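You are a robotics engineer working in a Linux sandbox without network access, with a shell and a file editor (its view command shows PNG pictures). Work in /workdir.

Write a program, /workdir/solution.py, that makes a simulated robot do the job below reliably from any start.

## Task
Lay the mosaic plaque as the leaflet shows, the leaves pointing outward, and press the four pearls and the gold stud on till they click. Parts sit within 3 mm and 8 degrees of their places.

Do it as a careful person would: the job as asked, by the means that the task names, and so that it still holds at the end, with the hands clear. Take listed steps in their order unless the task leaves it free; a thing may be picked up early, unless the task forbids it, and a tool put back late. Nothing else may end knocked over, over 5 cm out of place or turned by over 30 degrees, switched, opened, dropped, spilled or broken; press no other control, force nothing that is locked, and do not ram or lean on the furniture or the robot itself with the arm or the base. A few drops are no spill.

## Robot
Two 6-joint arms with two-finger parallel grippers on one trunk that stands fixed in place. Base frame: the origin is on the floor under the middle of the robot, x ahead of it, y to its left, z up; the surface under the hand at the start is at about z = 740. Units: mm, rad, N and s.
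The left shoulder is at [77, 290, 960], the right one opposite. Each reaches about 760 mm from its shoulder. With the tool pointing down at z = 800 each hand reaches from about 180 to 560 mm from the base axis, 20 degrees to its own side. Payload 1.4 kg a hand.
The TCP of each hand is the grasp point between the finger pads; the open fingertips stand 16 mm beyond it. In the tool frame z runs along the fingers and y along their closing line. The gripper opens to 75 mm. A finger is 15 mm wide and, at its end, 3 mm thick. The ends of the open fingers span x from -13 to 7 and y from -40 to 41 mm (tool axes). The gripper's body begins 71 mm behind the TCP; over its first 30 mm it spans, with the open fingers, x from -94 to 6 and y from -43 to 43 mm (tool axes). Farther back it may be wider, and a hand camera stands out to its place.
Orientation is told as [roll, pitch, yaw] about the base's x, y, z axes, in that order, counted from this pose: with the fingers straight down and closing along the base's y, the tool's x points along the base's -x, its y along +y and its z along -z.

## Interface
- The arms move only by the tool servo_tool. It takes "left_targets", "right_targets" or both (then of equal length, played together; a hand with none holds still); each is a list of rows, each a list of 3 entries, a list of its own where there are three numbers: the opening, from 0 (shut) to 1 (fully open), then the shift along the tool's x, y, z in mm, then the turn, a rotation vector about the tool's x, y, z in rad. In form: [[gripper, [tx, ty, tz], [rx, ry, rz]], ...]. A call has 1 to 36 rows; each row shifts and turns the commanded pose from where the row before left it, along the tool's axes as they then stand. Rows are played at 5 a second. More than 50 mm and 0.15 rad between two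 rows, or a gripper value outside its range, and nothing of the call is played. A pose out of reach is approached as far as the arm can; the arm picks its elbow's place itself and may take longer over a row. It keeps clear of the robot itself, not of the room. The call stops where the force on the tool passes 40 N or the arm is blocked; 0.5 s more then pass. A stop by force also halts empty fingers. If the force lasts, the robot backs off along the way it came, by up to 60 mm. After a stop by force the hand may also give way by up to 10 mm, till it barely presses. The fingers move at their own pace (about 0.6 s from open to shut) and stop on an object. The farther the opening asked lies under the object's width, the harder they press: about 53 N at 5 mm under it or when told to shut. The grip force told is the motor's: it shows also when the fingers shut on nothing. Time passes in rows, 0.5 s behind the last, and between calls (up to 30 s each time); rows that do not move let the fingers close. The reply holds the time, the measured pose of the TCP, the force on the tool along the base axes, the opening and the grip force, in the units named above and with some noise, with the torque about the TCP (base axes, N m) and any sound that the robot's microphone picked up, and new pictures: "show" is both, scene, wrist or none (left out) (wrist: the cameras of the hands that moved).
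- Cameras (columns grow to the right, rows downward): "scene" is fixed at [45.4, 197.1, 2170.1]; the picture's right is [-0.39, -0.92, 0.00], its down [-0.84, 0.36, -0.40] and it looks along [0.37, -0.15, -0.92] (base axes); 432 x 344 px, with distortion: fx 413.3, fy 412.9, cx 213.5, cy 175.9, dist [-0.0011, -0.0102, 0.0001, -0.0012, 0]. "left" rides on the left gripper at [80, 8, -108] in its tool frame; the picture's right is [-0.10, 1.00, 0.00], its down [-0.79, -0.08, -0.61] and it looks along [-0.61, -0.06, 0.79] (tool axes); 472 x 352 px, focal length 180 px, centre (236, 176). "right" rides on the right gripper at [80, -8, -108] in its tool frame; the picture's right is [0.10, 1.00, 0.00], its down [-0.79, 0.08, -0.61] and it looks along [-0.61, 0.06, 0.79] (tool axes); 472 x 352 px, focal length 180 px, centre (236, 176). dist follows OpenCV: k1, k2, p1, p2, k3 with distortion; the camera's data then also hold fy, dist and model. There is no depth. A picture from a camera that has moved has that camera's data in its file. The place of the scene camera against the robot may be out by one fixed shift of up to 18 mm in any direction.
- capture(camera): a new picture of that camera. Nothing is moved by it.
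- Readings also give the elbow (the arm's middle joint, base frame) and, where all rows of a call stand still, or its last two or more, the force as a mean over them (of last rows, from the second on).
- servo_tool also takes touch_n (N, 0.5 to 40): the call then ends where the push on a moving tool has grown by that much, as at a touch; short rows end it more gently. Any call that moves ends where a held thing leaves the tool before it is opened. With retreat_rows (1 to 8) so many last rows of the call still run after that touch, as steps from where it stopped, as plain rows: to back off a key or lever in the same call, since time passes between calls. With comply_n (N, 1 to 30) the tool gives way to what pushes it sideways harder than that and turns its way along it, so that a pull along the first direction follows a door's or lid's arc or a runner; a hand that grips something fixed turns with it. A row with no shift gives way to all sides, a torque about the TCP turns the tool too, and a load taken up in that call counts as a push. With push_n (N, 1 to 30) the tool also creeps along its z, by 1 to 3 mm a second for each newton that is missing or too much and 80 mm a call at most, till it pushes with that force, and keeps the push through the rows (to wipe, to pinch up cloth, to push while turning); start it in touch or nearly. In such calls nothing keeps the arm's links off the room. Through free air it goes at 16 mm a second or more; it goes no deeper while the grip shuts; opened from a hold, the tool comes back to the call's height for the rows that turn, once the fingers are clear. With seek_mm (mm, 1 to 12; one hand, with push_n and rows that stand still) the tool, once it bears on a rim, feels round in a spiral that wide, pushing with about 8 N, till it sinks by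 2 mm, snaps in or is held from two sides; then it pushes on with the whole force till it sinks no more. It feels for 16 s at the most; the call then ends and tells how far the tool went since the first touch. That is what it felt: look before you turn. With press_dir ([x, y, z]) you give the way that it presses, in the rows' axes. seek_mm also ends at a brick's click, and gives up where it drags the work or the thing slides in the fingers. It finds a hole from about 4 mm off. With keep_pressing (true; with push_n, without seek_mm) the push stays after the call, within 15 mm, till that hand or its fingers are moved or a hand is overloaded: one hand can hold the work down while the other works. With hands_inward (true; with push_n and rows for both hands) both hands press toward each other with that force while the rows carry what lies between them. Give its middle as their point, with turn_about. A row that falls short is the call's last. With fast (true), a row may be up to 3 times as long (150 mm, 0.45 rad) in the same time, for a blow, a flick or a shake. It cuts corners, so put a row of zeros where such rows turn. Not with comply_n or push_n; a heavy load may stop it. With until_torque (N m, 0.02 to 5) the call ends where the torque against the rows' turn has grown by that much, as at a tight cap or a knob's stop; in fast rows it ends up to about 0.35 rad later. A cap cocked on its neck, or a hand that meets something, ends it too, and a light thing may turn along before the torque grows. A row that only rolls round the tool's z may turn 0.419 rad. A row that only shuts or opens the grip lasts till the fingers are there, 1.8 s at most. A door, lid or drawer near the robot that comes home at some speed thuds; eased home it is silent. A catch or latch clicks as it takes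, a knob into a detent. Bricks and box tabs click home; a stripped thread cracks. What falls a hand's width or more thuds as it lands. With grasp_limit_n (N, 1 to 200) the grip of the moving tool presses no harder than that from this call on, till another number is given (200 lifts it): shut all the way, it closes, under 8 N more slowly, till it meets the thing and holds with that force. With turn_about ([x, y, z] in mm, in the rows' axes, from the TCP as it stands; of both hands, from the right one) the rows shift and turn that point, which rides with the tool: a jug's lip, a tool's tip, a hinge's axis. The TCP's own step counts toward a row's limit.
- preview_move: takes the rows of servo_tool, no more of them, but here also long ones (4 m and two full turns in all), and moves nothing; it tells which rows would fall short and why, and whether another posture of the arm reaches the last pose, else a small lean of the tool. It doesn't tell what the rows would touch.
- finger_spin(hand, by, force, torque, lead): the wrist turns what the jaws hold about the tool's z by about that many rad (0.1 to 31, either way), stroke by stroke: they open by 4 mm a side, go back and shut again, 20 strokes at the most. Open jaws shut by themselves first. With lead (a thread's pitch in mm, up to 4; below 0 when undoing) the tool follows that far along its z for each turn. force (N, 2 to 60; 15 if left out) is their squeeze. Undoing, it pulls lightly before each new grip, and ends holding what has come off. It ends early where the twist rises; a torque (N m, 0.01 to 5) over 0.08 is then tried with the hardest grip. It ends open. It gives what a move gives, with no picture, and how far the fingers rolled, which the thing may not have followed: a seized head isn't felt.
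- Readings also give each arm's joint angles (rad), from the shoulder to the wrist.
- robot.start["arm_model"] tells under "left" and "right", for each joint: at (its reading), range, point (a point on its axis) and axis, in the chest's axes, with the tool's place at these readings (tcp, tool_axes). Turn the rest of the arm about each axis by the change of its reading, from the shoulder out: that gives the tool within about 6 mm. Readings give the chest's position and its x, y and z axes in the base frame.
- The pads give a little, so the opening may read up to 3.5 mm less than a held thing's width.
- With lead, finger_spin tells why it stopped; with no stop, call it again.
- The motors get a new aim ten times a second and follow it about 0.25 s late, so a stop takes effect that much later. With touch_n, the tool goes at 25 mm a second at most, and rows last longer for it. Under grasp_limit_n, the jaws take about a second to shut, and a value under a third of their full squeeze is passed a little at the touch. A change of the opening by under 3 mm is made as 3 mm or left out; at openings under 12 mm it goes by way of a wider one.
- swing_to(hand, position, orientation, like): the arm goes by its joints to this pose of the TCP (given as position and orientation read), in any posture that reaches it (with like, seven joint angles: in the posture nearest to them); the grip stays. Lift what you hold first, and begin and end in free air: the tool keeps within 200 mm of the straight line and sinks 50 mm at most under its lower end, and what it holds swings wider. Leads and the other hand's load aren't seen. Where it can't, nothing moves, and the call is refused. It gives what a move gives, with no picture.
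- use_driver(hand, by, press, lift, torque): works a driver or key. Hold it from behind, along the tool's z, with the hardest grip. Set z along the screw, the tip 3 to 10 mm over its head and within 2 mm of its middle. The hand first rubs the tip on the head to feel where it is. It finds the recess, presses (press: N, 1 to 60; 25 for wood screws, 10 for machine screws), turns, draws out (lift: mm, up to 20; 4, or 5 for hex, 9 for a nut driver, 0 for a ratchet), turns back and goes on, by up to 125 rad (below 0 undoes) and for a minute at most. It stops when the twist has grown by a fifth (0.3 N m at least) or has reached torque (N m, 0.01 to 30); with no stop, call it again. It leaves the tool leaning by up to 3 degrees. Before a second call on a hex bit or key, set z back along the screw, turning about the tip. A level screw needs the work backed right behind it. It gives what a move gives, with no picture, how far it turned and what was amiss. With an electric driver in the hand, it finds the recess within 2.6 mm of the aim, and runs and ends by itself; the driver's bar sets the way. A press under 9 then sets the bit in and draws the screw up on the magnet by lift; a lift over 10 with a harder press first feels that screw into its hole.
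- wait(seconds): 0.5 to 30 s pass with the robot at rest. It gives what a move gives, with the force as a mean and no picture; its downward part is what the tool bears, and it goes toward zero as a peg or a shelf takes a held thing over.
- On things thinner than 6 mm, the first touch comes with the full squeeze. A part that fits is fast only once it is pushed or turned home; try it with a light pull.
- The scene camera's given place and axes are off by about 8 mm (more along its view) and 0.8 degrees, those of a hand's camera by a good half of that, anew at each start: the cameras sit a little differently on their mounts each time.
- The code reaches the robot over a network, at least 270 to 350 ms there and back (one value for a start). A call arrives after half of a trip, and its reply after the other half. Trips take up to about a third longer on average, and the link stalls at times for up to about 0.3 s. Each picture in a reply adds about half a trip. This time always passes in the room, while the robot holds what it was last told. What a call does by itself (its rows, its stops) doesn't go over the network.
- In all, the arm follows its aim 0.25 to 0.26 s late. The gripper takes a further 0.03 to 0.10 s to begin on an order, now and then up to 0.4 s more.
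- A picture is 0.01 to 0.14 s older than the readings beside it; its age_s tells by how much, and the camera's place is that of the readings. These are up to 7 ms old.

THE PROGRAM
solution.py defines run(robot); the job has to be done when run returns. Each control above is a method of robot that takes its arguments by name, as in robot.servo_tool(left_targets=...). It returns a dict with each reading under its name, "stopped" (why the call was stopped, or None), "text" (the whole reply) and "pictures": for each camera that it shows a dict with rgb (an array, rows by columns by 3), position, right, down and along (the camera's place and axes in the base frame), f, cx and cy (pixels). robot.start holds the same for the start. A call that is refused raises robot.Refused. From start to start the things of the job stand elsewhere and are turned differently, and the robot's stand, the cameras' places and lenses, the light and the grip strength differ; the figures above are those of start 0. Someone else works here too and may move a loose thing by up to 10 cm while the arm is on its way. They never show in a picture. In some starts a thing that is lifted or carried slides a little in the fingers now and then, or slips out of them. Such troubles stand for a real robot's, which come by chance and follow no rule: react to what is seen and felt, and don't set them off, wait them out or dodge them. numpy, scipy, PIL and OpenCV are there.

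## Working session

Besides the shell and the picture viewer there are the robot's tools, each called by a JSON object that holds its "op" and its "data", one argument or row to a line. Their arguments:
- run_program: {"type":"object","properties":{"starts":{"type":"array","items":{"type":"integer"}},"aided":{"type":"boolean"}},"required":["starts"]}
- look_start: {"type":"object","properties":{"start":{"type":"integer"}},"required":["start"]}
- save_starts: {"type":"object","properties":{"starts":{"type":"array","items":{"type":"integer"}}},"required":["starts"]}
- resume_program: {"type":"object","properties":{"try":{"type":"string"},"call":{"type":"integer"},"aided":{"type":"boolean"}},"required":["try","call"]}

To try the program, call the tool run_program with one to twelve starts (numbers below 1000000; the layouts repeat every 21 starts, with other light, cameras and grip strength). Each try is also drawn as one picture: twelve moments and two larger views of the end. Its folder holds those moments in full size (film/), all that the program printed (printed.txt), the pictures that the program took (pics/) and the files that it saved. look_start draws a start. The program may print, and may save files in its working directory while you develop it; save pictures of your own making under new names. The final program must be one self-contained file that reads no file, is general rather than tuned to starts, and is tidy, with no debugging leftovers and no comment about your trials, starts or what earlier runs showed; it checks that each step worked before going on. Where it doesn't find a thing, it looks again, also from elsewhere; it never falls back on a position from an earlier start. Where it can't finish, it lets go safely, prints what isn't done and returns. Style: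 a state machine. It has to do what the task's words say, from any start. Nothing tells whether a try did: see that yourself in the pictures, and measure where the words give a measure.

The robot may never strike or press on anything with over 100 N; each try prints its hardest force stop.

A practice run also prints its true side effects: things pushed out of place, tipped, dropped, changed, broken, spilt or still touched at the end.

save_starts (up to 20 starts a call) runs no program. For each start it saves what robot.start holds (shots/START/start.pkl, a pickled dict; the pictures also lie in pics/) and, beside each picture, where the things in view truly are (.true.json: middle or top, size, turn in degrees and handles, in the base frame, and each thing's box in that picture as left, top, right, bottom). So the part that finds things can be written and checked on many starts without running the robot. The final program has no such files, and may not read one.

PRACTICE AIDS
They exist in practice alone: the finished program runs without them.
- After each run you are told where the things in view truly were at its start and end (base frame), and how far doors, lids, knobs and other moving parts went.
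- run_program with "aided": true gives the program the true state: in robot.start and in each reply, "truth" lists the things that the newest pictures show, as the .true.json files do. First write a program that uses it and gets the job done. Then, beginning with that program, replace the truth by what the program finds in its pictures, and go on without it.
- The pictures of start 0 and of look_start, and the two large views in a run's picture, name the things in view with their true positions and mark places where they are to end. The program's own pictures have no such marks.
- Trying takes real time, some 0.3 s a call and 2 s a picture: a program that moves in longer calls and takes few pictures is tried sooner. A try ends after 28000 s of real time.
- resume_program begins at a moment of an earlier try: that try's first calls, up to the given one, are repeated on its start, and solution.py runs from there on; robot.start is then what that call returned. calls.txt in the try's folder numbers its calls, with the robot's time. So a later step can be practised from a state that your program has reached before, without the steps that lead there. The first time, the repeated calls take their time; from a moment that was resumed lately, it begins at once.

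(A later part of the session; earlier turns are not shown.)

```bash
cd /workdir; cat src/e_world.py src/f_arm.py
```

```text
# ---------------------------------------------------------------------------
# One Kalman filter for the errors of both arms and the poses of all things
# ---------------------------------------------------------------------------

MOUNTS = {"left": step_pose((79.89, 7.85, -108.07, -0.4965, -0.5472, 1.6016)),
          "right": step_pose((79.85, -7.75, -107.66, -0.533, -0.4836, 1.4153))}
OFFSET, ROOT, MOUNT, FLEX, RIPPLE = (slice(6 * k, 6 * k + 6) for k in range(5))
STRETCH = 30
ARM_SPREAD = np.array([0.05] * 6 + [22, 22, 15, 0.02, 0.02, 1e-6] + [4, 4, 5, 0.008, 0.008, 0.008]
                      + [1e-6, 0.0004, 0.001, 0.005, 0.015, 1e-6] + [0.0008, 0.0008, 0.0012, 0.002, 0.002, 0.002] + [0.07])
USUAL_FLEX = np.array([0, 0.0006, 0.0006, 0.008, 0.025, 0])
# A nearly stretched arm falls short of its readings: the elbow stays more bent, the hand keeps its direction.
FOLDING = np.array([0, -0.49, 1, -0.51, 0, 0])
ELBOWS = np.linspace(-1.12, 1.6, 273)


def stretch_of(elbow):
    return np.exp(np.minimum((-1 - elbow) / 0.115, 1.1))


def gravity_torques(side, joints):
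    tool, points, axes = arm_chain(side, joints)
    middles = np.r_[(points[:5] + points[1:6]) / 2, [apply(tool, (-40, 0, -95))]]
    return np.array([9.81e-3 * np.cross(UP, LINK_MASSES[j:] @ (middles[j:] - points[j])) @ axes[j] for j in range(6)])


class Thing:
    """A part whose pose the filter follows."""

    def __init__(self, kind, place, span=None):
        self.kind, self.pose, self.span = kind, place, span
        self.shape = SHAPES[kind]
        self.placed = self.levelled = self.presumed = False
        self.trust, self.last_view, self.odds = 1, None, None

    @property
    def position(self):
        return self.pose[:3, 3]

    @property
    def lying(self):
        return self.kind in CAP_RADII and abs(self.pose[2, 2]) < 0.6


class World:
    """Tells where a hand's camera truly is at given joint readings, and where the things are."""

    def __init__(self):
        size = len(ARM_SPREAD)
        self.spans = {"left": np.arange(size), "right": size + np.arange(size)}
        self.errors = {side: np.zeros(size) for side in self.spans}
        self.covariance = np.diag(np.tile(ARM_SPREAD, 2) ** 2)
        self.last_joints = {side: np.zeros(6) for side in self.spans}
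        self.things = []
        for side, errors in self.errors.items():
            errors[FLEX], errors[STRETCH] = USUAL_FLEX, 0.04
            # In the middle of its reach a hand is about where it is read; there the left one defines the filter's frame.
            tool = pose(SHOULDERS[side] + (380, 0, -100), leaning(0, 0))
            rows = self.sensitivity(side, joints_for(side, tool), tool)[:3]
            rows = np.r_[rows, np.eye(2 * size)[self.spans[side][:1]]]
            spread = np.array((0.1, 0.1, 6, 1e-4) if side == "left" else (12, 12, 6, 0.05))
            self.correct(rows, np.diag(1 / spread ** 2), np.zeros(4))

    def add(self, kind, place, spread):
        thing = Thing(kind, place, len(self.covariance) + np.arange(6))
        self.covariance = np.pad(self.covariance, (0, 6))
        self.things.append(thing)
        self.loosen([thing], spread)
        return thing

    def remove(self, thing):
        self.things.remove(thing)
        self.covariance = np.delete(np.delete(self.covariance, thing.span, 0), thing.span, 1)
        for other in self.things:
            other.span = other.span - 6 * (other.span > thing.span)

    def find(self, kind):
        return next((thing for thing in self.things if thing.kind == kind), None)

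    def height_doubt(self, thing):
        up = thing.pose[2, :3]
        return np.sqrt(up @ self.covariance[np.ix_(thing.span[:3], thing.span[:3])] @ up)

    def loosen(self, things, spread):
        """Allow for the things having moved together by about this much, in the first one's axes."""
        span = np.concatenate([thing.span for thing in things])
        shared = np.concatenate([twist_map(inverse(thing.pose) @ things[0].pose) for thing in things]) * spread
        self.covariance[np.ix_(span, span)] += shared @ shared.T

    def tie(self, thing, carrier, offset, spread):
        """Take in that the thing sits on its carrier at the given offset."""
        rows = np.zeros((6, len(self.covariance)))
        rows[:, thing.span], rows[:, carrier.span] = np.eye(6), -twist_map(inverse(offset))
        information = np.diag(1 / np.square(spread))
        self.correct(rows, information, information @ pose_step(inverse(thing.pose) @ carrier.pose @ offset))

    def root(self, side):
        shoulder = pose(SHOULDERS[side])
        return shoulder @ step_pose(self.errors[side][ROOT]) @ inverse(shoulder)

    def mount(self, side):
        return MOUNTS[side] @ step_pose(self.errors[side][MOUNT])

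    def joint_errors(self, side, joints):
        errors = self.errors[side]
        return (errors[OFFSET] + errors[RIPPLE] + errors[FLEX] * gravity_torques(side, joints + errors[OFFSET])
                + errors[STRETCH] * stretch_of(joints[2]) * FOLDING)

    def camera(self, side, joints):
        return self.root(side) @ tool_at(side, joints + self.joint_errors(side, joints)) @ self.mount(side)

    def rough_joints(self, side, cameras):
        """The readings at which the camera stands at each of the given poses, leaving out the arm's sag and stretch."""
        return joints_for(side, inverse(self.root(side)) @ cameras @ inverse(self.mount(side))) - self.errors[side][OFFSET]

    def elbows(self, side):
        """The elbow's readings, as far as the arm's reach grows with them, and the angles that they stand for."""
        bent = ELBOWS + self.errors[side][STRETCH] * stretch_of(ELBOWS)
        first = np.argmax(np.diff(bent) > 0.25 * np.diff(ELBOWS))
        return ELBOWS[first:], bent[first:]

    def joints(self, side, camera):
        joints = rough = self.rough_joints(side, camera)
        readings, bent = self.elbows(side)
        for _ in range(2):
            stretch = self.errors[side][STRETCH] * stretch_of(joints[2]) * FOLDING
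            wanted = rough + self.errors[side][OFFSET] - self.joint_errors(side, joints) + stretch
            joints = wanted + (np.interp(wanted[2], bent, readings) - wanted[2]) * FOLDING
        return joints

    def arrive(self, side, joints):
        """The small errors that vary with posture are forgotten as the arm moves on."""
        kept = 0.93 * np.exp(-np.linalg.norm(joints - self.last_joints[side]) / 0.25)
        self.last_joints[side] = joints
        span = self.spans[side][RIPPLE]
        self.errors[side][RIPPLE] *= kept
        self.covariance[span] *= kept
        self.covariance[:, span] *= kept
        self.covariance[span, span] += (1 - kept ** 2) * ARM_SPREAD[RIPPLE] ** 2
        self.covariance[self.spans[side], self.spans[side]] += (0.004 * ARM_SPREAD) ** 2
        stretch = self.spans[side][STRETCH]
        self.covariance[stretch, stretch] += (1 - kept) * (0.003 + 0.15 * abs(self.errors[side][STRETCH])) ** 2

    def sensitivity(self, side, joints, place, thing=None):
        """How a thing at this place seems to move, in its own axes, with each of the filter's errors."""
        _, points, axes = arm_chain(side, joints + self.joint_errors(side, joints))
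        turns = np.c_[np.cross(points[:6], axes), axes].T
        twists = np.c_[turns, twist_map(pose(SHOULDERS[side])), twist_map(self.camera(side, joints)),
                       turns * gravity_torques(side, joints + self.errors[side][OFFSET]), turns,
                       turns @ FOLDING * stretch_of(joints[2])]
        result = np.zeros((6, len(self.covariance)))
        result[:, self.spans[side]] = -twist_map(inverse(place)) @ twists
        if thing:
            result[:, thing.span] = np.eye(6)
        return result

    def doubt(self, side, joints, place, thing=None):
        """The covariance of a thing's pose as seen from a hand's camera."""
        rows = self.sensitivity(side, joints, place, thing)
        return rows @ self.covariance @ rows.T

    def correct(self, rows, information, pull):
        """Take in a measurement of rows @ errors, given by its information matrix and vector."""
        cross = self.covariance @ rows.T
        gain = cross @ np.linalg.inv(np.eye(len(rows)) + information @ rows @ cross)
        self.covariance -= gain @ information @ cross.T
        self.covariance = (self.covariance + self.covariance.T) / 2
        self.shift(gain @ pull)

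    def shift(self, change):
        for side, span in self.spans.items():
            self.errors[side] += change[span]
        for thing in self.things:
            thing.pose = thing.pose @ step_pose(change[thing.span])

    def observe(self, side, joints, thing, fit, noise):
        """Take in a fit made with the camera where the filter has it; noise covers the fit's bias."""
        seen = inverse(self.camera(side, joints)) @ fit.pose
        soften = np.linalg.inv(np.eye(6) + fit.information @ noise)
        information, pull = soften @ fit.information, soften @ fit.pull
        change = np.zeros(len(self.covariance))
        for last in (False, False, True):
            rows = self.sensitivity(side, joints, thing.pose, thing)
            rest = pose_step(inverse(thing.pose) @ self.camera(side, joints) @ seen) + rows @ change
            self.shift(-change)
            if last:
                return self.correct(rows, information, information @ rest + pull)
            cross = self.covariance @ rows.T
            change = cross @ np.linalg.solve(np.eye(6) + information @ rows @ cross, information @ rest + pull)
            self.shift(change)

    def observe_mount(self, side, mount, spread):
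        rows = np.eye(len(self.covariance))[self.spans[side][MOUNT]]
        information = np.diag(1 / np.square(spread))
        self.correct(rows, information, information @ pose_step(inverse(self.mount(side)) @ mount))

    def level(self, thing, height):
        """Take in that the thing stands flat, or a cap lies on its side or its dome, on ground of the given height."""
        axes = thing.pose[:3, :3]
        rows = np.zeros((3, len(self.covariance)))
        rows[2, thing.span[:3]] = axes[2]
        if thing.lying:
            rows[0, thing.span[3:]] = -axes[2, 1], axes[2, 0], 0
            rest = -axes[2, 2], 0, height + CAP_RADII[thing.kind] - thing.position[2]
        else:
            rows[:2, thing.span[3:]] = axes[:2]
            rest = *np.cross(axes[:, 2] * axes[2, 2], UP)[:2], height + CAP_HEIGHT * (axes[2, 2] < 0) - thing.position[2]
        information = np.diag(1 / np.square([0.002, 0.002, 0.3]))
        self.correct(rows, information, information @ rest)


# ---------------------------------------------------------------------------
# Moving an arm. A "hand" pose is the true pose of the tool, as the filter knows it.
# ---------------------------------------------------------------------------

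FULL_GAP = 75.0
PINCH = np.array([1.0, 0, 12])
ROWS_PER_CALL = 36
LEAST_RADIUS = 260.0
# The robot's own stand, and the points of a hand that have to stay clear of it.
STAND_FRONT, STAND_TOP = 206.0, 915.0
HAND_HULL = np.array([(0, 28, 10), (0, -28, 10), (80, 0, -108), (-94, 43, -80), (-94, -43, -80), (0, 43, -75), (0, -43, -75)])
JOINT_STIFFNESS = np.array([62, 62, 62, 17, 10, 10.0])
# A fading shake of all joints leaves them in the middle of their friction's play.
PLAY = np.array([0.006, 0.016, -0.02, 0.01, 0.008, 0.008])
SHAKE = np.outer([1.5, -1.2, 1, -0.8, 0.6, -0.4, 0, 0], PLAY)
BODY_ROW = 230
WOOD = np.array([195, 170, 130.0])


class Trouble(Exception):
    """A step did not go as planned."""


class Arm:
    def __init__(self, robot, side, world):
        self.robot, self.side, self.world = robot, side, world
        self.mount = MOUNTS[side]
        self.opening = FULL_GAP
        self.load = None
        self.calibrated, self.front = False, STAND_FRONT
        self.tints, self.finger_views = [], []
        self.heard = ""
        self.take(robot.start)
        self.aim = self.joints

    def take(self, reply):
        self.reply = reply
        self.joints = joints_for(self.side, read_tool(reply, self.side))
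        self.gap = reply[self.side + "_finger_gap"]
        self.force = np.array(reply[self.side + "_ft_force"])
        self.heard += " " + str(reply.get("heard", ""))

    def hand_at(self, joints):
        return self.world.camera(self.side, joints) @ inverse(self.mount)

    @property
    def hand(self):
        return self.hand_at(self.joints)

    def joints_for(self, hand):
        return self.world.joints(self.side, hand @ self.mount)

    def clearance(self, hands):
        points = apply_each(hands, HAND_HULL)
        return np.maximum(points[..., 0] - self.front, points[..., 2] - STAND_TOP).min(-1)

    def room(self, hands):
        """How much the joints have to spare at each hand pose; below 0 if it is too far off or too near the robot."""
        points = apply_each(hands, np.array([(0, 0, 0), (0, 0, -150)]))
        radius = np.linalg.norm(points[..., :2] - SHOULDERS[self.side][:2], axis=-1).min(-1)
        joints = self.world.rough_joints(self.side, hands @ self.mount)
        straight = np.fmin(joints[..., 2] - self.world.elbows(self.side)[1][0], joint_room(joints))
        return np.minimum(straight, np.minimum(radius - LEAST_RADIUS, self.clearance(hands)) / 100)

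    def polar(self, hand):
        """Bearing and radius from the shoulder, height, and roll, pitch and yaw against that bearing."""
        x, y, z = hand[:3, 3] - SHOULDERS[self.side]
        bearing = np.arctan2(y, x)
        angles = Rotation.from_matrix(rotation(-UP * bearing) @ hand[:3, :3] @ DOWN_AXES).as_euler("xyz")
        return np.r_[bearing, np.hypot(x, y), z, angles]

    def from_polar(self, values):
        turn = rotation(UP * values[0])
        return pose(SHOULDERS[self.side] + turn @ (values[1], 0, values[2]),
                    turn @ Rotation.from_euler("xyz", values[3:]).as_matrix() @ DOWN_AXES)

    def course(self, *hands, pace=22.0):
        """Joint aims that sweep from one hand pose to the next, easing in and out of each."""
        course = [self.aim]
        for hand in hands:
            start, goal = course[-1], self.joints_for(hand)
            if joint_room(goal) < -0.1:
                raise Trouble(f"the {self.side} arm does not reach {hand[:3, 3].round()}")
            ends = self.polar(self.hand_at(start)), self.polar(hand)
            stride = pose_step(inverse(self.hand_at(start)) @ hand)
            count = int(max(np.linalg.norm(stride[:3]), 300 * np.linalg.norm(stride[3:])) / pace) + 2
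            for share in 0.5 - 0.5 * np.cos(np.linspace(0, np.pi, count + 1)[1:]):
                between = self.from_polar(ends[0] + share * (ends[1] - ends[0]))
                between[0, 3] += np.clip(-self.clearance(between), 0, 400 * share * (1 - share))
                joints = self.joints_for(between)
                course.append(joints if joint_room(joints) > -0.1 else start + share * (goal - start))
            course.append(goal)
        return course[1:]

    def play(self, course, picture=False, **options):
        """Play joint aims as rows of tool steps."""
        if not np.isfinite(course).all():
            raise Trouble(f"the {self.side} arm does not reach far enough")
        rows, aims = [], [self.aim]
        for goal in course:
            start = aims[-1]
            stride = pose_step(inverse(tool_at(self.side, start)) @ tool_at(self.side, goal))
            count = int(max(np.linalg.norm(stride[:3]) / 42, np.linalg.norm(stride[3:]) / 0.13)) + 1
            aims += [start + (goal - start) * (k + 1) / count for k in range(count)]
        for before, after in zip(aims, aims[1:]):
            stride = pose_step(inverse(tool_at(self.side, before)) @ tool_at(self.side, after))
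            rows.append([self.opening / FULL_GAP, stride[:3].tolist(), stride[3:].tolist()])
        for first in range(0, len(rows), ROWS_PER_CALL):
            show = "wrist" if picture and first + ROWS_PER_CALL >= len(rows) else "none"
            targets = {self.side + "_targets": rows[first:first + ROWS_PER_CALL]}
            try:
                self.take(self.robot.servo_tool(**targets, show=show, **options))
            except self.robot.Refused as refusal:
                raise Trouble(f"the {self.side} arm refused a move: {refusal}")
            if self.reply["stopped"] or "out of reach" in self.reply["text"]:
                self.aim = self.joints
                self.front += 6 * ("robot's body" in self.reply["text"])
                raise Trouble(f"the {self.side} arm stopped: {self.reply['stopped'] or 'out of reach'}")
        self.aim = aims[-1]

    def move(self, *hands, picture=False, settle=True):
        course = self.course(*hands)
        self.play(course + list(course[-1] + SHAKE if settle else []), picture)
        if settle:
            # Commands are relative, so the absolute aim is only known from where the arm comes to rest.
            miss = np.linalg.norm(pose_step(inverse(tool_at(self.side, self.aim)) @ tool_at(self.side, self.joints))[:3])
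            self.aim = self.aim + np.interp(miss, (1.5, 5), (0.4, 0.85)) * (self.joints - self.aim)
        return self.view() if picture else None

    def bearing(self, hand, force):
        """The joint aims at which the soft arm, held at this pose, pushes with the given force."""
        joints = self.joints_for(hand)
        _, points, axes = arm_chain(self.side, joints)
        return joints + np.cross(axes, apply(hand, PINCH) - points[:6]) @ force / 1000 / JOINT_STIFFNESS

    def glide(self, *legs, tremble=0.9, picture=False):
        """Go through (joint aims, rows) legs while the joints tremble, so that friction does not hold them back."""
        course = [self.aim]
        for goal, count in legs:
            course += list(np.linspace(course[-1], goal, count + 1)[1:])
        course += course[-1:] * 5
        swings = tremble * (-1.0) ** np.arange(len(course)) * np.minimum(np.arange(len(course))[::-1] - 1, 4).clip(0) / 4
        self.play(list(course + np.outer(swings, PLAY))[1:], picture)
        return self.view() if picture else None

    def grip(self, opening, hand=None, force=20):
        """Shut or open the fingers; if a pose is given, go there afterwards and look."""
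        self.opening = float(np.clip(opening, 0, FULL_GAP))
        onward = [] if hand is None else self.course(hand)
        self.play([self.aim] * 3 + onward + onward[-1:], bool(onward), grasp_limit_n=force)
        return self.view() if onward else None

    def capture(self):
        self.play([self.aim], True)
        return self.view()

    def view(self):
        """The newest picture, balanced on the table's wood, with the hand masked."""
        picture = self.reply["pictures"][self.side]
        self.world.arrive(self.side, self.joints)
        pixels = picture["rgb"][:150:3, ::3].reshape(-1, 3) / WOOD
        wooden = pixels[(np.ptp(pixels, axis=1) < 0.16 * pixels.mean(1)) & (pixels.mean(1) > 0.62)]
        if len(wooden) > 1500 or not self.tints:
            self.tints.append(np.median(wooden if len(wooden) else pixels, 0))
        view = View(picture, self.world.camera(self.side, self.joints), np.median(self.tints[:12], 0))
        view.arm, view.joints, view.gap = self, self.joints, self.gap
        self.mask_hand(view)
        return view

    def mask_hand(self, view):
        view.hidden[:] = 0
        view.hidden[BODY_ROW:] = 1
        for rings in view.pixels(apply(inverse(self.mount), finger_rings(view.gap))):
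            for pair in zip(rings, rings[1:]):
                hull = cv2.convexHull(np.round(np.concatenate(pair) * 8).astype(np.int32))
                cv2.fillConvexPoly(view.hidden, hull, 1, shift=3)
        view.hidden = cv2.dilate(view.hidden, np.ones((3, 3), np.uint8))

    def find_fingers(self, view):
        """Measure how the camera sits on the hand, from the fingers' outline in all such pictures so far."""
        own = copy.copy(view)
        own.camera, own.hidden = MOUNTS[self.side], np.zeros_like(view.hidden)
        own.hidden[BODY_ROW:] = 1
        self.finger_views.append((own, finger_shape(view.gap)))
        fit = fit_pose(self.finger_views, np.eye(4), (3, 3, 3, 0.006, 0.006, 0.006), ((3, 16), (3, 9), (2, 6)) + COARSE[1:])
        self.mount = inverse(fit.pose) @ MOUNTS[self.side]
        self.mask_hand(view)
        return fit
```

```bash
cd /workdir; cat src/g_find.py src/h_scout.py
```

```text
# ---------------------------------------------------------------------------
# Finding and following the parts in the hand cameras' pictures
# ---------------------------------------------------------------------------

# The share of a part's edges that must match: to follow it, to take it for new, and to measure it in the fingers.
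LEAST_SCORE = {**dict.fromkeys(TILE_COLOURS, 0.62), **dict.fromkeys(CAP_COLOURS, 0.5), "base": 0.55, "lattice": 0.65}
NEW_SCORE = {**dict.fromkeys(TILE_COLOURS, 0.76), **dict.fromkeys(CAP_COLOURS, 0.7)}
HELD_SCORE = {**dict.fromkeys(TILE_COLOURS, 0.42), "lattice": 0.55}
LEAST_EDGES = {**dict.fromkeys(PLATES, 50), **dict.fromkeys(TILE_COLOURS, 30), **dict.fromkeys(CAP_COLOURS, 9)}
MAP_STEP = 3.0
MAP_GRID = np.stack(np.meshgrid(np.arange(120, 820, MAP_STEP), np.arange(-600, 700, MAP_STEP), indexing="ij"), -1)


def plate_guesses(view, kind):
    """Poses at which the base's or the lattice's pattern best matches the picture as seen from above."""
    height = TABLE + BASE_HEIGHT + (LATTICE_HEIGHT + 1) * (kind == "lattice")
    points = np.c_[MAP_GRID.reshape(-1, 2), np.full(MAP_GRID.size // 2, height)]
    where = view.project(points).reshape(MAP_GRID.shape).astype(np.float32)
    red, green, blue = cv2.split(cv2.remap(view.rgb, where, None, cv2.INTER_LINEAR) + 1)
    seen = view.shows(points).reshape(red.shape)
    pattern = np.zeros((111, 111), np.float32)

    def paint(outlines, value):
        cv2.fillPoly(pattern, [np.round((o[:, 1::-1] / MAP_STEP + 55) * 8).astype(np.int32) for o in outlines], value, shift=3)

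    if kind == "base":
        feature = np.clip((np.sqrt(red * blue) / green - 1.35) / 0.15, -1, 1)
        paint([square(BASE_SIDE + 30)], -1)
        paint([square(BASE_SIDE)], 1)
    else:
        feature = np.clip((np.minimum(green, blue) - 155) / 35, -1, 1)
        paint([square(LATTICE_SIDE + 14)], -1)
        paint([SHAPES[kind].vertices[loop] for loop in SHAPES[kind].loops[-1]], 1)
    yaws = np.arange(-45, 45, 4)
    scores = np.array([cv2.filter2D(feature * seen, -1, cv2.warpAffine(
        pattern, cv2.getRotationMatrix2D((55, 55), float(yaw), 1), pattern.shape)) for yaw in yaws])
    best, guesses = scores.max(0), []
    for _ in range(3):
        i, j = np.unravel_index(np.argmax(best), best.shape)
        if best[i, j] > 0.15 * np.abs(pattern).sum():
            z = height - LATTICE_HEIGHT * (kind == "lattice")
            guesses.append(flat_pose(*MAP_GRID[i, j], z, np.radians(yaws[np.argmax(scores[:, i, j])])))
        cv2.circle(best, (int(j), int(i)), 8, 0, -1)
    return guesses


def fit_bias(view, thing, depth=0.0):
    """The covariance of the error that a fit shares among all its edges; it is greatest along the line of sight."""
    sight = apply(inverse(thing.pose), view.camera[:3, 3]) - thing.shape.middle
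    distance = np.linalg.norm(sight)
    blur = 0.25 * distance / view.focal / (BASE_SIDE if thing.kind in PLATES else 14 if thing.kind in CAP_COLOURS else 40)
    noise = np.diag(np.square([0.0006 * distance] * 3 + [blur * (4 if thing.kind in CAP_COLOURS else 1.3)] * 3))
    noise[:3, :3] += np.outer(sight, sight) * max(blur, depth / distance) ** 2
    about = twist_map(pose(thing.shape.middle))
    return about @ noise @ about.T


def stages_for(view, place, doubt, size):
    pixels = (np.sqrt(np.trace(doubt[:3, :3])) + size * np.sqrt(np.trace(doubt[3:, 3:]))) * view.focal
    pixels /= np.linalg.norm(view.camera[:3, 3] - place[:3, 3])
    return FINE if pixels < 2 else COARSE if pixels < 7 or size < 50 else WIDE


# For each small part: the range of hue in degrees, of saturation, and of the area that it shows in square mm.
BLOBS = {"leaf": ((95, 205), (0.15, 1), (150, 1800)), "clover": ((245, 312), (0.08, 1), (150, 1800)),
         "pegged": ((-6, 19), (0.42, 1), (110, 1500)), "daisy": ((44, 66), (0.45, 1), (110, 1500)),
         "stud": ((26, 54), (0.6, 1), (100, 520)), "pearl": ((-30, 330), (0, 0.24), (70, 380))}


def over_base(base, point):
    return bool(base) and np.abs(apply(inverse(base.pose), point)[:2]).max() < BASE_SIDE / 2


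def blob_points(view, kind, base, lattice):
    """Places on the table that show about the colour and the size of a small part."""
    hues, saturations, areas = BLOBS[kind]
    if lattice and kind == "pearl":
        view = without(view, lattice)
    hue, saturation, value = cv2.split(cv2.cvtColor(cv2.GaussianBlur(view.rgb, (0, 0), 0.8), cv2.COLOR_RGB2HSV))
    mask = (((hue - hues[0]) % 360 <= hues[1] - hues[0]) & (saturation >= saturations[0]) & (saturation <= saturations[1])
            & (value > 60) & (view.hidden == 0)).astype(np.uint8)
    mask = cv2.morphologyEx(mask, cv2.MORPH_OPEN, np.ones((2, 2), np.uint8))
    mask = cv2.morphologyEx(mask, cv2.MORPH_CLOSE, np.ones((3, 3) if kind == "pearl" else (5, 5), np.uint8))
    points = []
    for contour in cv2.findContours(mask, cv2.RETR_EXTERNAL, cv2.CHAIN_APPROX_NONE)[0]:
        moments = cv2.moments(cv2.convexHull(contour))
        if moments["m00"] < 12:
            continue
        pixel = np.array([moments["m10"], moments["m01"]]) / moments["m00"] - 1
        point = view.on_plane(pixel, TABLE + BASE_HEIGHT + 8)
        on_base = over_base(base, point)
        if not on_base:
            point = view.on_plane(pixel, TABLE + BOARD + 3)
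        local = apply(inverse(view.camera), point)
        area = (moments["m00"] + len(contour) / 2) * local[2] ** 3 / np.linalg.norm(local) / view.focal ** 2
        if areas[0] / (1 + on_base) < area < areas[1] and np.linalg.norm(local) < 420:
            points.append(point)
    return points


def cap_pose(centre, tilt, heading=0.0):
    """A pearl or the stud with its dome tilted from straight up toward the heading."""
    return flat_pose(*centre, heading) @ pose(axes=rotation((0, tilt, 0))) @ pose(-CAP_MIDDLE)


def cap_slack(view, place, slack):
    """A cap's faint outline could be matched at any size and tilt, so a fit is held near those that are expected."""
    sight = unit(apply(inverse(place), view.camera[:3, 3]) - CAP_MIDDLE)
    rows = np.r_[[np.r_[sight, np.cross(CAP_MIDDLE, sight)] / 2.5], np.c_[np.zeros((2, 3)), place[:2, :3]] / 0.05]
    return np.linalg.inv(np.linalg.inv(slack) + rows.T @ rows)


def hole_support(view, place):
    """How well the picture bears out a cap's hole: 1 for a dark spot, below 0 for none, 0 if it faces away."""
    def brightness(radius):
        pixels = view.project(apply(place, np.c_[circle(radius, 12), np.zeros(12)])).astype(np.float32)
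        return cv2.remap(view.rgb, pixels[None], None, cv2.INTER_LINEAR)[0].max(1)

    if unit(place[:3, 3] - view.camera[:3, 3]) @ place[:3, 2] < 0.3:
        return 0.0
    return np.clip((0.9 - brightness(1.2).min() / (np.percentile(brightness(5.5), 25) + 1)) / 0.25, -0.3, 1)


CAP_RESTS = [(tilt, heading) for tilt in CAP_TILTS for heading in (np.arange(10) * np.pi / 5 if 0 < tilt < np.pi else [0])]
CAP_AXES = np.array([cap_pose((0, 0, 0), *rest)[:3, 2] for rest in CAP_RESTS])


def cap_fit(view, kind, centre, others, odds=0.03 * (CAP_AXES[:, 2] < 0.9)):
    """The best fit of a cap whose middle is near the given point, and the odds against each way in which it can rest.

    The odds from earlier pictures count too; without any, the upright pose is a little favoured.
    """
    def fit_from(guess):
        slack = cap_slack(view, guess, np.diag(np.square([4, 4, 4, 0.25, 0.25, 0.01])))
        return fit_pose([(view, SHAPES[kind])], guess, slack, COARSE[1:], others)

    first = fit_from(cap_pose(centre, 0))
    if first.score < 0.4:
        return first, odds
    # Guesses are turned about the middle of the cap's bulk, which lies a little toward its foot.
    centre = apply(first.pose, CAP_MIDDLE - 1.1 * UP)
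    fits = [fit_from(cap_pose(centre, *rest) @ pose(1.1 * UP)) for rest in CAP_RESTS]
    misfits = np.array([fit.misfit - 0.25 * hole_support(view, fit.pose) for fit in fits])
    odds = odds + np.minimum(misfits - misfits.min(), 0.25)
    return fit_from(fits[np.argmin(odds)].pose), odds


def rest_is_plain(odds):
    """Whether one way in which a cap can rest is clearly likelier than all that differ much from it."""
    return odds[CAP_AXES @ CAP_AXES[np.argmin(odds)] < 0.75].min() > odds.min() + 0.2


def tile_fit(view, kind, centre, others=()):
    """The best fit of a tile that stands about upright near the given point."""
    sights, slack = [(view, SHAPES[kind])], (5, 5, 4, 0.15, 0.15, 0.4)
    fits = [fit_pose(sights, flat_pose(*centre - 4 * UP, yaw), slack, COARSE[:3], others) for yaw in np.radians([0, 30, 60])]
    best = min(fits, key=lambda fit: fit.misfit).pose
    turns = range(4 if kind == "leaf" else 1)
    return min((fit_pose(sights, best @ flat_pose(0, 0, 0, k * np.pi / 2), slack, COARSE[1:], others) for k in turns),
               key=lambda fit: fit.misfit)


def plate_fit(view, kind):
    if view.arm.load:
        view = without(view, view.arm.load)
    fits = [fit_pose([(view, SHAPES[kind])], guess, (15, 15, 15, 0.05, 0.05, 0.08), WIDE[2:])
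            for guess in plate_guesses(view, kind)]
    return max(fits, key=lambda fit: fit.score, default=Fit(np.eye(4)))


GROUND_STEP = 2.0
GROUND_ORIGIN = np.array([100.0, -620])
GROUND = np.stack(np.meshgrid(np.arange(360), np.arange(660), indexing="ij"), -1) * GROUND_STEP + GROUND_ORIGIN

# The ways in which a tile may lie on its cell: in it, on its rim, or with one edge on the rim.
RESTS = [np.eye(4), pose(LATTICE_HEIGHT * UP)] + [pose(2.5 * UP, rotation((*axis, 0))) for axis in square(0.206)]


def ground_cells(points):
    cells = np.round((points[..., :2] - GROUND_ORIGIN) / GROUND_STEP).astype(int)
    return np.clip(cells[..., 0], 0, GROUND.shape[0] - 1), np.clip(cells[..., 1], 0, GROUND.shape[1] - 1)


def middle_of(thing):
    return apply(thing.pose, thing.shape.middle)


def distance_to(view, thing):
    return np.linalg.norm(middle_of(thing) - view.camera[:3, 3])


def share_shown(view, thing):
    return view.shows(apply(thing.pose, thing.shape.edge_points[::7])).mean()


class Scout:
    """Keeps the world up to date from each picture: follows known parts and adds new ones."""

    def __init__(self, world):
        self.world = world
        self.laid = {}
        self.leads = []
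        self.woodness = np.zeros(GROUND.shape[:2], np.float32)
        self.obstacles = []

    def parts(self):
        """The followed things, and the small parts that are laid on them."""
        return self.world.things + [Thing(seat.kind, place) for seat, place in self.laid_poses().items()]

    def laid_poses(self):
        return {seat: self.world.find(seat.carrier).pose @ offset for seat, offset in self.laid.items()}

    def sits(self, view, seat):
        """A vote on whether the picture shows a laid tile flat in its cell: 1 if so, below 0 if not, else 0."""
        tile, offset = Thing(seat.kind, self.laid_poses()[seat]), self.laid.pop(seat)
        others = self.surroundings(view, tile)
        self.laid[seat] = offset
        if self.world.find(seat.carrier).last_view is not view or share_shown(view, tile) < 0.55 or distance_to(view, tile) > 260:
            return 0
        sights = [(view, TILE_TOPS[seat.kind])]
        flat = fit_pose(sights, tile.pose, (0.4, 0.4, 0.2, 0.005, 0.005, 0.012), FINE, others, 1.5)
        free = min((fit_pose(sights, tile.pose @ rest, (1.5, 1.5, 3, 0.08, 0.08, 0.04), COARSE[1:2] + FINE, others, 1.5,
                             tile.pose @ pose(1.5 * UP)) for rest in RESTS), key=lambda fit: fit.misfit)
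        if max(flat.score, free.score) < 0.48:
            return -0.5
        off = inverse(tile.pose) @ free.pose
        signs = int(tilt_of(off) > 0.085 or off[2, 3] > 3) + int(flat.score < free.score - 0.085)
        return 1 - signs

    def surroundings(self, view, thing):
        """The bodies that may overlap the thing in the picture."""
        def cone(part):
            return unit(middle_of(part) - view.camera[:3, 3]), np.arcsin(min(part.shape.radius / distance_to(view, part), 1))

        sight, spread = cone(thing)
        parts = [(part, 1) for part in self.parts() if part is not thing]
        if view.arm.load and view.arm.load is not thing:
            view.arm.load.pose = view.camera @ inverse(view.arm.mount) @ view.arm.load.grip
            parts.append((view.arm.load, 2))
        return [(part.shape, part.pose, rank) for part, rank in parts
                if np.arccos(min(cone(part)[0] @ sight, 1)) < spread + cone(part)[1]]

    def study(self, view, focus=None):
        things = sorted(self.world.things, key=lambda t: (t.kind not in PLATES, t is not focus, distance_to(view, t)))
        followed = 0
        for thing in things:
            plate, shown = thing.kind in PLATES, share_shown(view, thing)
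            if (shown < (0.15 if plate else 0.3 if thing is focus else 0.9) or thing.presumed
                    or distance_to(view, thing) > (500 if plate else 330)):
                continue
            if self.follow(view, thing):
                followed += 1
            elif plate and not view.arm.calibrated:
                if not self.follow(view, thing, self.plate_guess(view, thing)):
                    self.relocate(view, thing)
            elif not plate and not thing.placed:
                thing.trust -= 2
                if thing.trust < 0:
                    self.forget(thing)
            if followed >= 6 and not plate:
                break
        self.discover(view)

    def follow(self, view, thing, guess=None):
        """Fit the thing where it is expected, and take the fit in if it is sound."""
        doubt = self.world.doubt(view.arm.side, view.joints, thing.pose, thing)
        slack = 4 * doubt + np.diag(np.square([0.5] * 3 + [0.5 / thing.shape.radius] * 3))
        if thing.kind in CAP_COLOURS:
            slack = cap_slack(view, thing.pose, slack)
        stages = stages_for(view, thing.pose, doubt, thing.shape.radius)
        fit = fit_pose([(view, thing.shape)], thing.pose if guess is None else guess, slack, stages,
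                       self.surroundings(view, thing), prior=thing.pose)
        moved = pose_step(inverse(thing.pose) @ fit.pose)
        noise = fit_bias(view, thing)
        sound = fit.score > LEAST_SCORE[thing.kind] and fit.count > LEAST_EDGES[thing.kind]
        if not sound or moved @ np.linalg.solve(doubt + noise, moved) > 40:
            return False
        self.world.observe(view.arm.side, view.joints, thing, fit, noise)
        thing.trust, thing.last_view = min(thing.trust + 1, 3), view
        self.rest(thing)
        view.camera = self.world.camera(view.arm.side, view.joints)
        return True

    def on_plaque(self, thing):
        return over_base(self.world.find("base"), middle_of(thing))

    def rest(self, thing):
        """A small part that lies flat lies either on the table or on a board; the filter is told once it is plain which."""
        if thing.kind in PLATES or thing.levelled or self.on_plaque(thing):
            return
        if abs(wrap(tilt_of(thing.pose), np.pi / 2)) > (0.25 if thing.kind in CAP_COLOURS else 0.09):
            return
        middle, grounds = middle_of(thing), np.array([TABLE, TABLE + BOARD])
        around = self.woodness[ground_cells(middle[:2] + circle(thing.shape.radius + 4, 40))]
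        board = np.mean(around[around != 0] < 0) if np.count_nonzero(around) > 15 else 0.4
        foot = middle[2] - (CAP_RADII[thing.kind] if thing.lying else thing.shape.middle[2])
        misses = np.square((foot - grounds) / np.hypot(1.5, 1.5 * self.world.height_doubt(thing)))
        odds = (misses[0] - misses[1]) / 2 + np.clip(13 * (board - 0.4), -4, 4)
        if abs(odds) > 3.5 and misses[int(odds > 0)] < 12 and thing.trust > 1:
            self.world.level(thing, grounds[int(odds > 0)])
            thing.levelled = True

    def plate_guess(self, view, plate):
        """Where the picture shows a plate, whatever the filter expects; None if it does not show it well."""
        lattice = self.world.find("lattice")
        stacked = lattice is not None and lattice.placed
        fit = plate_fit(view, "lattice" if stacked else plate.kind)
        if fit.score < (0.6 if self.laid else 0.8) or fit.count < 110 or share_shown(view, Thing(plate.kind, fit.pose)) < 0.55:
            return None
        return fit.pose @ flat_pose(0, 0, 0, np.round((yaw_of(plate.pose) - yaw_of(fit.pose)) / (np.pi / 2)) * np.pi / 2)

    def relocate(self, view, plate):
        """Look for a plate that has been moved, and move what lies on it along."""
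        guess = self.plate_guess(view, plate)
        if guess is None:
            return False
        shift = flat_pose(*guess[:2, 3], plate.position[2], yaw_of(guess)) @ inverse(flat_pose(*plate.position, yaw_of(plate.pose)))
        stack = [thing for thing in self.world.things if thing.placed or thing.kind == "base"]
        moved = stack if plate in stack else [plate]
        for thing in moved:
            thing.pose = shift @ thing.pose
        self.world.loosen(moved, (8, 8, 0, 0, 0, 0.06))
        return all([self.follow(view, thing) or thing is not plate for thing in moved])

    def discover(self, view):
        for kind in PLATES:
            if not self.world.find(kind) and not (view.arm.load and view.arm.load.kind == kind):
                fit = plate_fit(view, kind)
                if fit.score > 0.85 and fit.count > 250:
                    height = TABLE + BASE_HEIGHT + 2 * (kind == "lattice")
                    spread = (30, 30, 0.01, 0.001, 0.001, 0.2) if kind == "base" else (30, 30, 3, 0.02, 0.02, 0.2)
                    self.adopt(view, kind, flat_pose(*fit.pose[:2, 3], height, yaw_of(fit.pose)), spread, fit.pose)
        if not view.arm.calibrated:
            return
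        self.map_ground(view)
        lattice, base = self.world.find("lattice"), self.world.find("base")
        laid = [seat.kind for seat in self.laid]
        for kind in (kind for kind in BLOBS if laid.count(kind) < (1 if kind in ("pegged", "stud") else 4)):
            for point in blob_points(view, kind, base, lattice):
                if not self.explained(view, point) and not self.identify(view, kind, point):
                    self.add_lead(kind, point)

    def identify(self, view, kind, point):
        others = self.surroundings(view, Thing(kind, pose(point)))
        fit, odds = cap_fit(view, kind, point, others) if kind in CAP_COLOURS else (tile_fit(view, kind, point, others), None)
        found = Thing(kind, fit.pose)
        if (fit.score < NEW_SCORE[kind] or fit.count < 1.5 * LEAST_EDGES[kind]
                or share_shown(view, found) < 0.9 or distance_to(view, found) > 310):
            return False
        return self.adopt(view, kind, fit.pose, (8, 8, 8, 0.2, 0.2, 0.2), odds=odds)

    def review(self, view, cap):
        """Weigh in what this picture shows of how a cap rests; if that was mistaken, the cap is taken in anew."""
        if share_shown(view, cap) < 0.8:
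            return False
        fit, cap.odds = cap_fit(view, cap.kind, middle_of(cap), self.surroundings(view, cap), cap.odds)
        if fit.score < 0.6 or fit.pose[:3, 2] @ cap.pose[:3, 2] > 0.87:
            return False
        self.world.remove(cap)
        self.adopt(view, cap.kind, fit.pose, (4, 4, 4, 0.2, 0.2, 0.2), odds=cap.odds)
        return True

    def adopt(self, view, kind, place, spread, guess=None, odds=None):
        thing = self.world.add(kind, place, spread)
        thing.trust, thing.odds = 0, odds
        if not self.follow(view, thing, guess):
            self.world.remove(thing)
        return thing in self.world.things

    def presume(self, point):
        """Take in a pearl by its place alone, since its outline does not show among the lattice's white bars."""
        self.world.add("pearl", cap_pose(point + 3.5 * UP, 0), 0.001).presumed = True

    def add_lead(self, kind, point):
        """Remember a place that is worth a closer look if a part of this kind is missing."""
        if np.all(point[:2] > GROUND[50, 50]) and np.all(point[:2] < GROUND[-40, -30]):
            self.leads.append((kind, point))

    def forget(self, thing):
        if thing in self.world.things:
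            self.world.remove(thing)
            self.add_lead(thing.kind, middle_of(thing))

    def explained(self, view, point):
        """Whether a known small part stands on the line of sight to the point."""
        sight = unit(point - view.camera[:3, 3])
        return any(np.linalg.norm(np.cross(middle_of(part) - view.camera[:3, 3], sight)) < 0.75 * part.shape.radius
                   for part in self.parts() + [view.arm.load] * bool(view.arm.load) if part.kind not in PLATES)

    def map_ground(self, view):
        """Count for each spot how often it showed the table's wood rather than a board."""
        near = np.linalg.norm(GROUND - view.camera[:2, 3], axis=2) < 260
        points = np.c_[GROUND[near], np.full(near.sum(), TABLE + 2)]
        shown = view.shows(points)
        column, row = np.round(view.project(points[shown])).astype(int).T
        red, green, blue = cv2.GaussianBlur(view.rgb, (0, 0), 1.2)[row, column].T + 1
        yellowness = np.log(green ** 2 / (red * blue))
        brown = (red > 1.25 * blue) & (red < 1.85 * blue) & (yellowness > -0.03) & (yellowness < 0.25)
        votes = np.zeros(len(points), np.float32)
        votes[shown] = brown * np.sign(yellowness - 0.08)
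        self.woodness[near] = np.clip(self.woodness[near] + votes, -3, 3)

    def heights(self, without=None):
        """A map of how high the things on the table stand; what is not known as bare table counts as a board."""
        bare = cv2.medianBlur((self.woodness > 0).astype(np.uint8), 5)
        heights = np.where(bare, TABLE, TABLE + BOARD).astype(np.float32)
        tops = list(self.obstacles)
        for part in self.parts():
            if part is not without:
                points = apply(part.pose, part.shape.vertices)
                tops += [points[part.shape.loops[face][0]] for face in np.flatnonzero(part.shape.normals @ part.pose[2, :3] > 0.3)]
        for outline in sorted(tops, key=lambda outline: outline[:, 2].max()):
            cells = (outline[:, 1::-1] - GROUND_ORIGIN[::-1]) / GROUND_STEP
            cv2.fillPoly(heights, [np.round(cells * 8).astype(np.int32)], float(outline[:, 2].max()), shift=3)
        return heights
```

```bash
cd /workdir; cat src/i_plan.py
```

```text
# ---------------------------------------------------------------------------
# Choosing grasps, and places on the table where a part can be grasped anew
# ---------------------------------------------------------------------------

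# A fingertip's end, from the pinch; at the back it touches things a little farther out than it looks.
TIP_LENGTH, TIP_HALF_WIDTH, HEEL = 4.0, 5.4, 5.0
LEANS = np.radians([-32, -24, -12, 0, 8, 16, 23, 29, 34, 38, 41])
STEEP_LEANS = np.radians([44, 47, 50, 57, 64])
GRASP_ROOM = 14.0
CAMERA_HULL = 23 * unit(np.array([(0, 0, -1.0), (1, 0, -1), (-1, 0, -1), (0, 1, -1), (0, -1, -1)]))
BODY_HULL = np.array([(-110, y, -58) for y in (-45, -15, 15, 45)])
EASY, REGRASP_COST, FETCH_COST, HOPELESS = 5.0, 4.0, 45.0, 1000.0
RANDOM = np.random.default_rng(0)
SPOTS = np.array([(x, y) for x in (300, 350, 400) for y in range(-300, 301, 50)], float)


def pinch(lean, heading, floor, point=(0, 0)):
    """The hand's pose that pinches above the point, with the fingers' lowest corner at the floor."""
    depth = TIP_LENGTH * np.cos(lean) + TIP_HALF_WIDTH * abs(np.sin(lean))
    return pose((*point, floor + depth), leaning(lean, heading)) @ pose(-PINCH)


class Grasps:
    """Hand poses in a part's axes, each with its width and with how far the part is from sitting square in the jaws."""

    def __init__(self, entries):
        self.hands, self.widths, self.skews, self.costs = (np.array(column) for column in zip(*entries))


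def knob_skew(kind, heading):
    """By how much a tile's knob has to turn to sit square in jaws with this heading."""
    first, period = {"pegged": (heading, 1), "daisy": (np.pi / 8, np.pi / 4),
                     "clover": (np.pi / 4, np.pi / 2), "leaf": (0, np.pi)}[kind]
    return wrap(heading - first, period)


def grasps_for(kind):
    if kind == "lattice":
        return Grasps((pinch(lean, heading, -3, -back * CELL_STEP * np.sqrt(2) * np.array([np.cos(heading), np.sin(heading)])),
                       2 * np.sqrt(2) * CELL_STEP - CELL_SIDE, 0, 2 * back)
                      for lean in LEANS[3:] for heading in HEADINGS[4::8] for back in (0, 1))
    if kind in TILE_COLOURS:
        return Grasps((pinch(lean, heading, PLATE_HEIGHT + 3), 2 * np.abs(KNOBS[kind] @ (-np.sin(heading), np.cos(heading))).max(),
                       abs(knob_skew(kind, heading)), 3 * abs(knob_skew(kind, heading)) + (lean < 0))
                      for lean in np.r_[LEANS[2:], STEEP_LEANS] for heading in HEADINGS)
    # Caps are taken across their round wall, but not so that the camera looks straight down on a glaring foot.
    width = 2 * CAP_RADII[kind]
    standing = [(pinch(lean, 0, floor), width, 0, cost)
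                for floor, cost in ((3.5, 0), (6.5, 1.5)) for lean in np.r_[LEANS[3:], STEEP_LEANS[:3]]]
    tipped = [(pose(6 * UP, leaning(lean, 0)) @ pose(-PINCH - back * UP), width, 1, back / 3)
              for back in (1, 3) for lean in np.radians(np.r_[56:135:6, 182:345:6])]
    return Grasps(standing + tipped)


GRASPS = {kind: grasps_for(kind) for kind in SHAPES if kind != "base"}


def spins(place, angles):
    return np.array([place @ flat_pose(0, 0, 0, angle) for angle in angles])


def like_poses(kind, place):
    """The poses of a loose part from which its grasps are counted."""
    if kind not in CAP_COLOURS:
        return place[None]
    return spins(place, np.arctan2(-place[2, 1], -place[2, 0]) + HEADINGS)


def rest_poses(kind, spot):
    """The poses in which a part can come to rest on a spot of the table."""
    if kind in TILE_COLOURS:
        return list(spins(pose((*spot, TABLE)), HEADINGS[::2]))
    return [cap_pose((*spot, TABLE + (CAP_RADII[kind] if 0 < tilt < np.pi else CAP_HEIGHT / 2)), tilt, heading)
            for tilt in CAP_TILTS for heading in (HEADINGS[::2] if 0 < tilt < np.pi else [0])]


def settling(kind, places):
    """For parts let go in these poses: which of the rest poses each takes, and how near it comes to toppling (1 if it does)."""
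    tilts = np.arccos(np.clip(places[..., 2, 2], -1, 1))
    if kind in TILE_COLOURS:
        yaws = np.arctan2(places[..., 1, 0] - places[..., 0, 1], places[..., 0, 0] + places[..., 1, 1])
        return np.round(yaws / HEADINGS[2]).astype(int) % 16, tilts / 0.55
    headings = np.round(np.arctan2(places[..., 1, 2], places[..., 0, 2]) / HEADINGS[2]).astype(int) % 16
    rests = np.choose(np.searchsorted(CAP_BRINKS, tilts), (0, 1 + headings, 17 + headings, 33))
    return rests, np.interp(tilts, np.sort(np.r_[CAP_TILTS, CAP_BRINKS]), (0, 1, 0, 1, 0, 1, 0))


def hand_points(arm, hands, opening):
    """Points on the fingertips, on the gripper's body and under the camera, for one hand pose or many."""
    rings = finger_rings(opening)
    fingers = np.concatenate([rings[:, 0], rings[:, 0, 2:] - (HEEL, 0, 0), rings[:, :2].mean(1), rings[:, 1], rings[:, 2]], 1)
    local = np.r_[fingers.reshape(-1, 3), BODY_HULL, [arm.mount[:3, 3]]]
    points = apply_each(hands, local)
    return np.concatenate([points[..., :-1, :], points[..., -1:, :] + CAMERA_HULL], -2)


def clearance(points, heights):
    return (points[..., 2] - heights[ground_cells(points)]).min(-1)


def blindness(kind, hands):
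    """The cost of leaning so far over a seat that the laid tiles hide the held one from the camera."""
    return 40 * np.clip(hands[..., 2, 2] + 0.85, 0, None) * (kind in TILE_COLOURS)


class Planner:
    """Finds the cheapest way to get a part of one kind onto one of its open seats."""

    def __init__(self, arms, scout, kind, seats):
        self.arms, self.scout, self.kind = list(arms), scout, kind
        self.grasps = GRASPS[kind]
        self.heights = self.blurred_heights()
        self.seats = [seat for seat in seats for _ in seat.turns]
        self.turns = np.concatenate([seat.turns for seat in seats])
        self.goals = np.concatenate([spins(seat.pose, seat.turns) for seat in seats])
        self.delays = np.array([seat.delay for seat in self.seats])
        # For each arm and grasp: the least cost from there on.
        self.onward = (self.strains(self.goals) + self.delays[:, None]).min(1)
        self.onward += 30 * self.grasps.skews + blindness(kind, self.grasps.hands)
        self.direct = kind != "lattice"
        self.stations = self.station_strains = self.rest_values = None

    def blurred_heights(self, without=None):
        return cv2.dilate(self.scout.heights(without), np.ones((3, 3), np.uint8))

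    def strain(self, arm, hands, heights):
        """How awkward each hand pose is for the arm; infinite where it is out of reach."""
        costs = np.full(hands.shape[:-2], np.inf)
        usable = (hands[..., 2, 2] < -0.62) & (np.abs(hands[..., 2, 1]) < 0.5)
        hands = hands[usable]
        room = arm.room(hands)
        outward = unit(hands[:, :2, 3] - SHOULDERS[arm.side][:2])
        swing = np.arctan2(np.sum(outward * hands[:, :2, 1], 1), -np.sum(outward * hands[:, :2, 0], 1))
        points = hand_points(arm, hands, self.grasps.widths.min() + GRASP_ROOM)
        squeeze = np.clip(2.4 - clearance(points, heights), 0, None)
        squeeze += 2.5 * np.clip(squeeze - 4, 0, None) + 6 * np.clip(TABLE + 1.5 - points[..., 2].min(-1), 0, None)
        cramp = (np.clip(0.3 - room, 0, None) / 0.18) ** 2 + (np.clip(0.16 - room, 0, None) / 0.05) ** 2
        lean = np.arccos(np.minimum(-hands[:, 2, 2], 1))
        cost = (lean / 0.55) ** 4 + (hands[:, 2, 1] / 0.25) ** 2 + 2 * squeeze + cramp + (swing / 2) ** 2
        costs[usable] = np.where(room > 0.02, cost, np.inf)
        return costs

    def strains(self, places, heights=None):
        """The strain for each arm, place and grasp."""
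        hands = places[:, None] @ self.grasps.hands
        return np.array([self.strain(arm, hands, self.heights if heights is None else heights) for arm in self.arms])

    def add_stations(self):
        """Also allow for putting the part down on the way, once or more, to grasp it anew."""
        self.direct = False
        free = cv2.distanceTransform((self.heights <= TABLE).astype(np.uint8), cv2.DIST_L2, 3) * GROUND_STEP
        crowding = np.clip(55 - free[ground_cells(SPOTS)], 0, None) / 10
        radii = np.array([np.linalg.norm(SPOTS - SHOULDERS[arm.side][:2], axis=1) for arm in self.arms])
        chosen = np.argsort(crowding + np.abs(radii - 400).max(0) / 60 + 100 * (crowding > 2.8))[:5]
        self.stations = np.array([[pinch(lean, heading, TABLE + 5, spot) for lean in LEANS for heading in HEADINGS[::2]]
                                  for spot in SPOTS[chosen]])
        self.station_strains = np.array([self.strain(arm, self.stations, self.heights) for arm in self.arms])
        self.station_strains += REGRASP_COST + (crowding + 20 * (crowding > 2.8))[chosen, None]
        picks = np.array([[self.strains(like_poses(self.kind, place)).min(1) for place in rest_poses(self.kind, spot)]
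                          for spot in SPOTS[chosen]])
        grips = np.linalg.inv(self.grasps.hands)
        for _ in range(4):
            self.rest_values = (picks + self.grasps.costs + self.onward).min((2, 3))
            self.onward = np.minimum(self.onward, self.station_costs(grips).min((1, 2)))

    def station_costs(self, grips):
        """The cost of going on by way of a station, for each arm, spot, hand pose and grip."""
        rests, risks = settling(self.kind, self.stations[0, :, None] @ grips)
        return self.station_strains[..., None] + self.rest_values[:, rests] + 1.6 * risks + 12 * risks ** 6

    def pick(self, things, whim):
        """The cost and the part to take next, with the arm, the hand's pose in the part's axes and the grasp's width.

        things maps each part to a cost of its own. With a whim above 0 the costs are blurred by that much, so that
        a failed grasp is not simply repeated.
        """
        plans = []
        for thing, extra in things.items():
            ways = [(thing.pose, self.onward[:, None])]
            if self.kind in CAP_COLOURS:
                # A tipped cap that is too far off for a proper grasp is fetched as if it stood.
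                ways.append((cap_pose(middle_of(thing), 0), FETCH_COST + 30 * self.grasps.skews))
            for place, onward in ways:
                places = like_poses(self.kind, place)
                costs = self.strains(places, self.blurred_heights(thing)) + self.grasps.costs + onward
                index = np.unravel_index(np.argmin(costs + whim * RANDOM.random(costs.shape)), costs.shape)
                arm, spin, grasp = index
                plans.append((costs[index] + extra, costs[index], thing, self.arms[arm],
                              inverse(thing.pose) @ places[spin] @ self.grasps.hands[grasp], self.grasps.widths[grasp]))
        best = min(plans, key=lambda plan: plan[0])
        if self.direct and (best[1] > 2 * EASY or things[best[2]] > min(things.values()) + EASY):
            self.add_stations()
            return self.pick(things, whim)
        return best[1:]

    def put(self, arm, anew):
        """The cost and the best goal for the part in hand: a seat and a turn on it, or else a hand pose on the table."""
        costs = self.strain(arm, self.goals @ inverse(arm.load.grip), self.heights) + self.delays
        costs += 30 * arm.load.askew + blindness(self.kind, inverse(arm.load.grip)) + HOPELESS * anew
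        best = int(np.argmin(costs))
        if self.direct and costs[best] > 1.5 * EASY:
            self.add_stations()
        if self.stations is not None:
            detours = self.station_costs(arm.load.grip[None])[self.arms.index(arm), ..., 0]
            if detours.min() < costs[best]:
                return detours.min(), None, self.stations[np.unravel_index(np.argmin(detours), detours.shape)]
        return costs[best], self.seats[best], self.turns[best]
```

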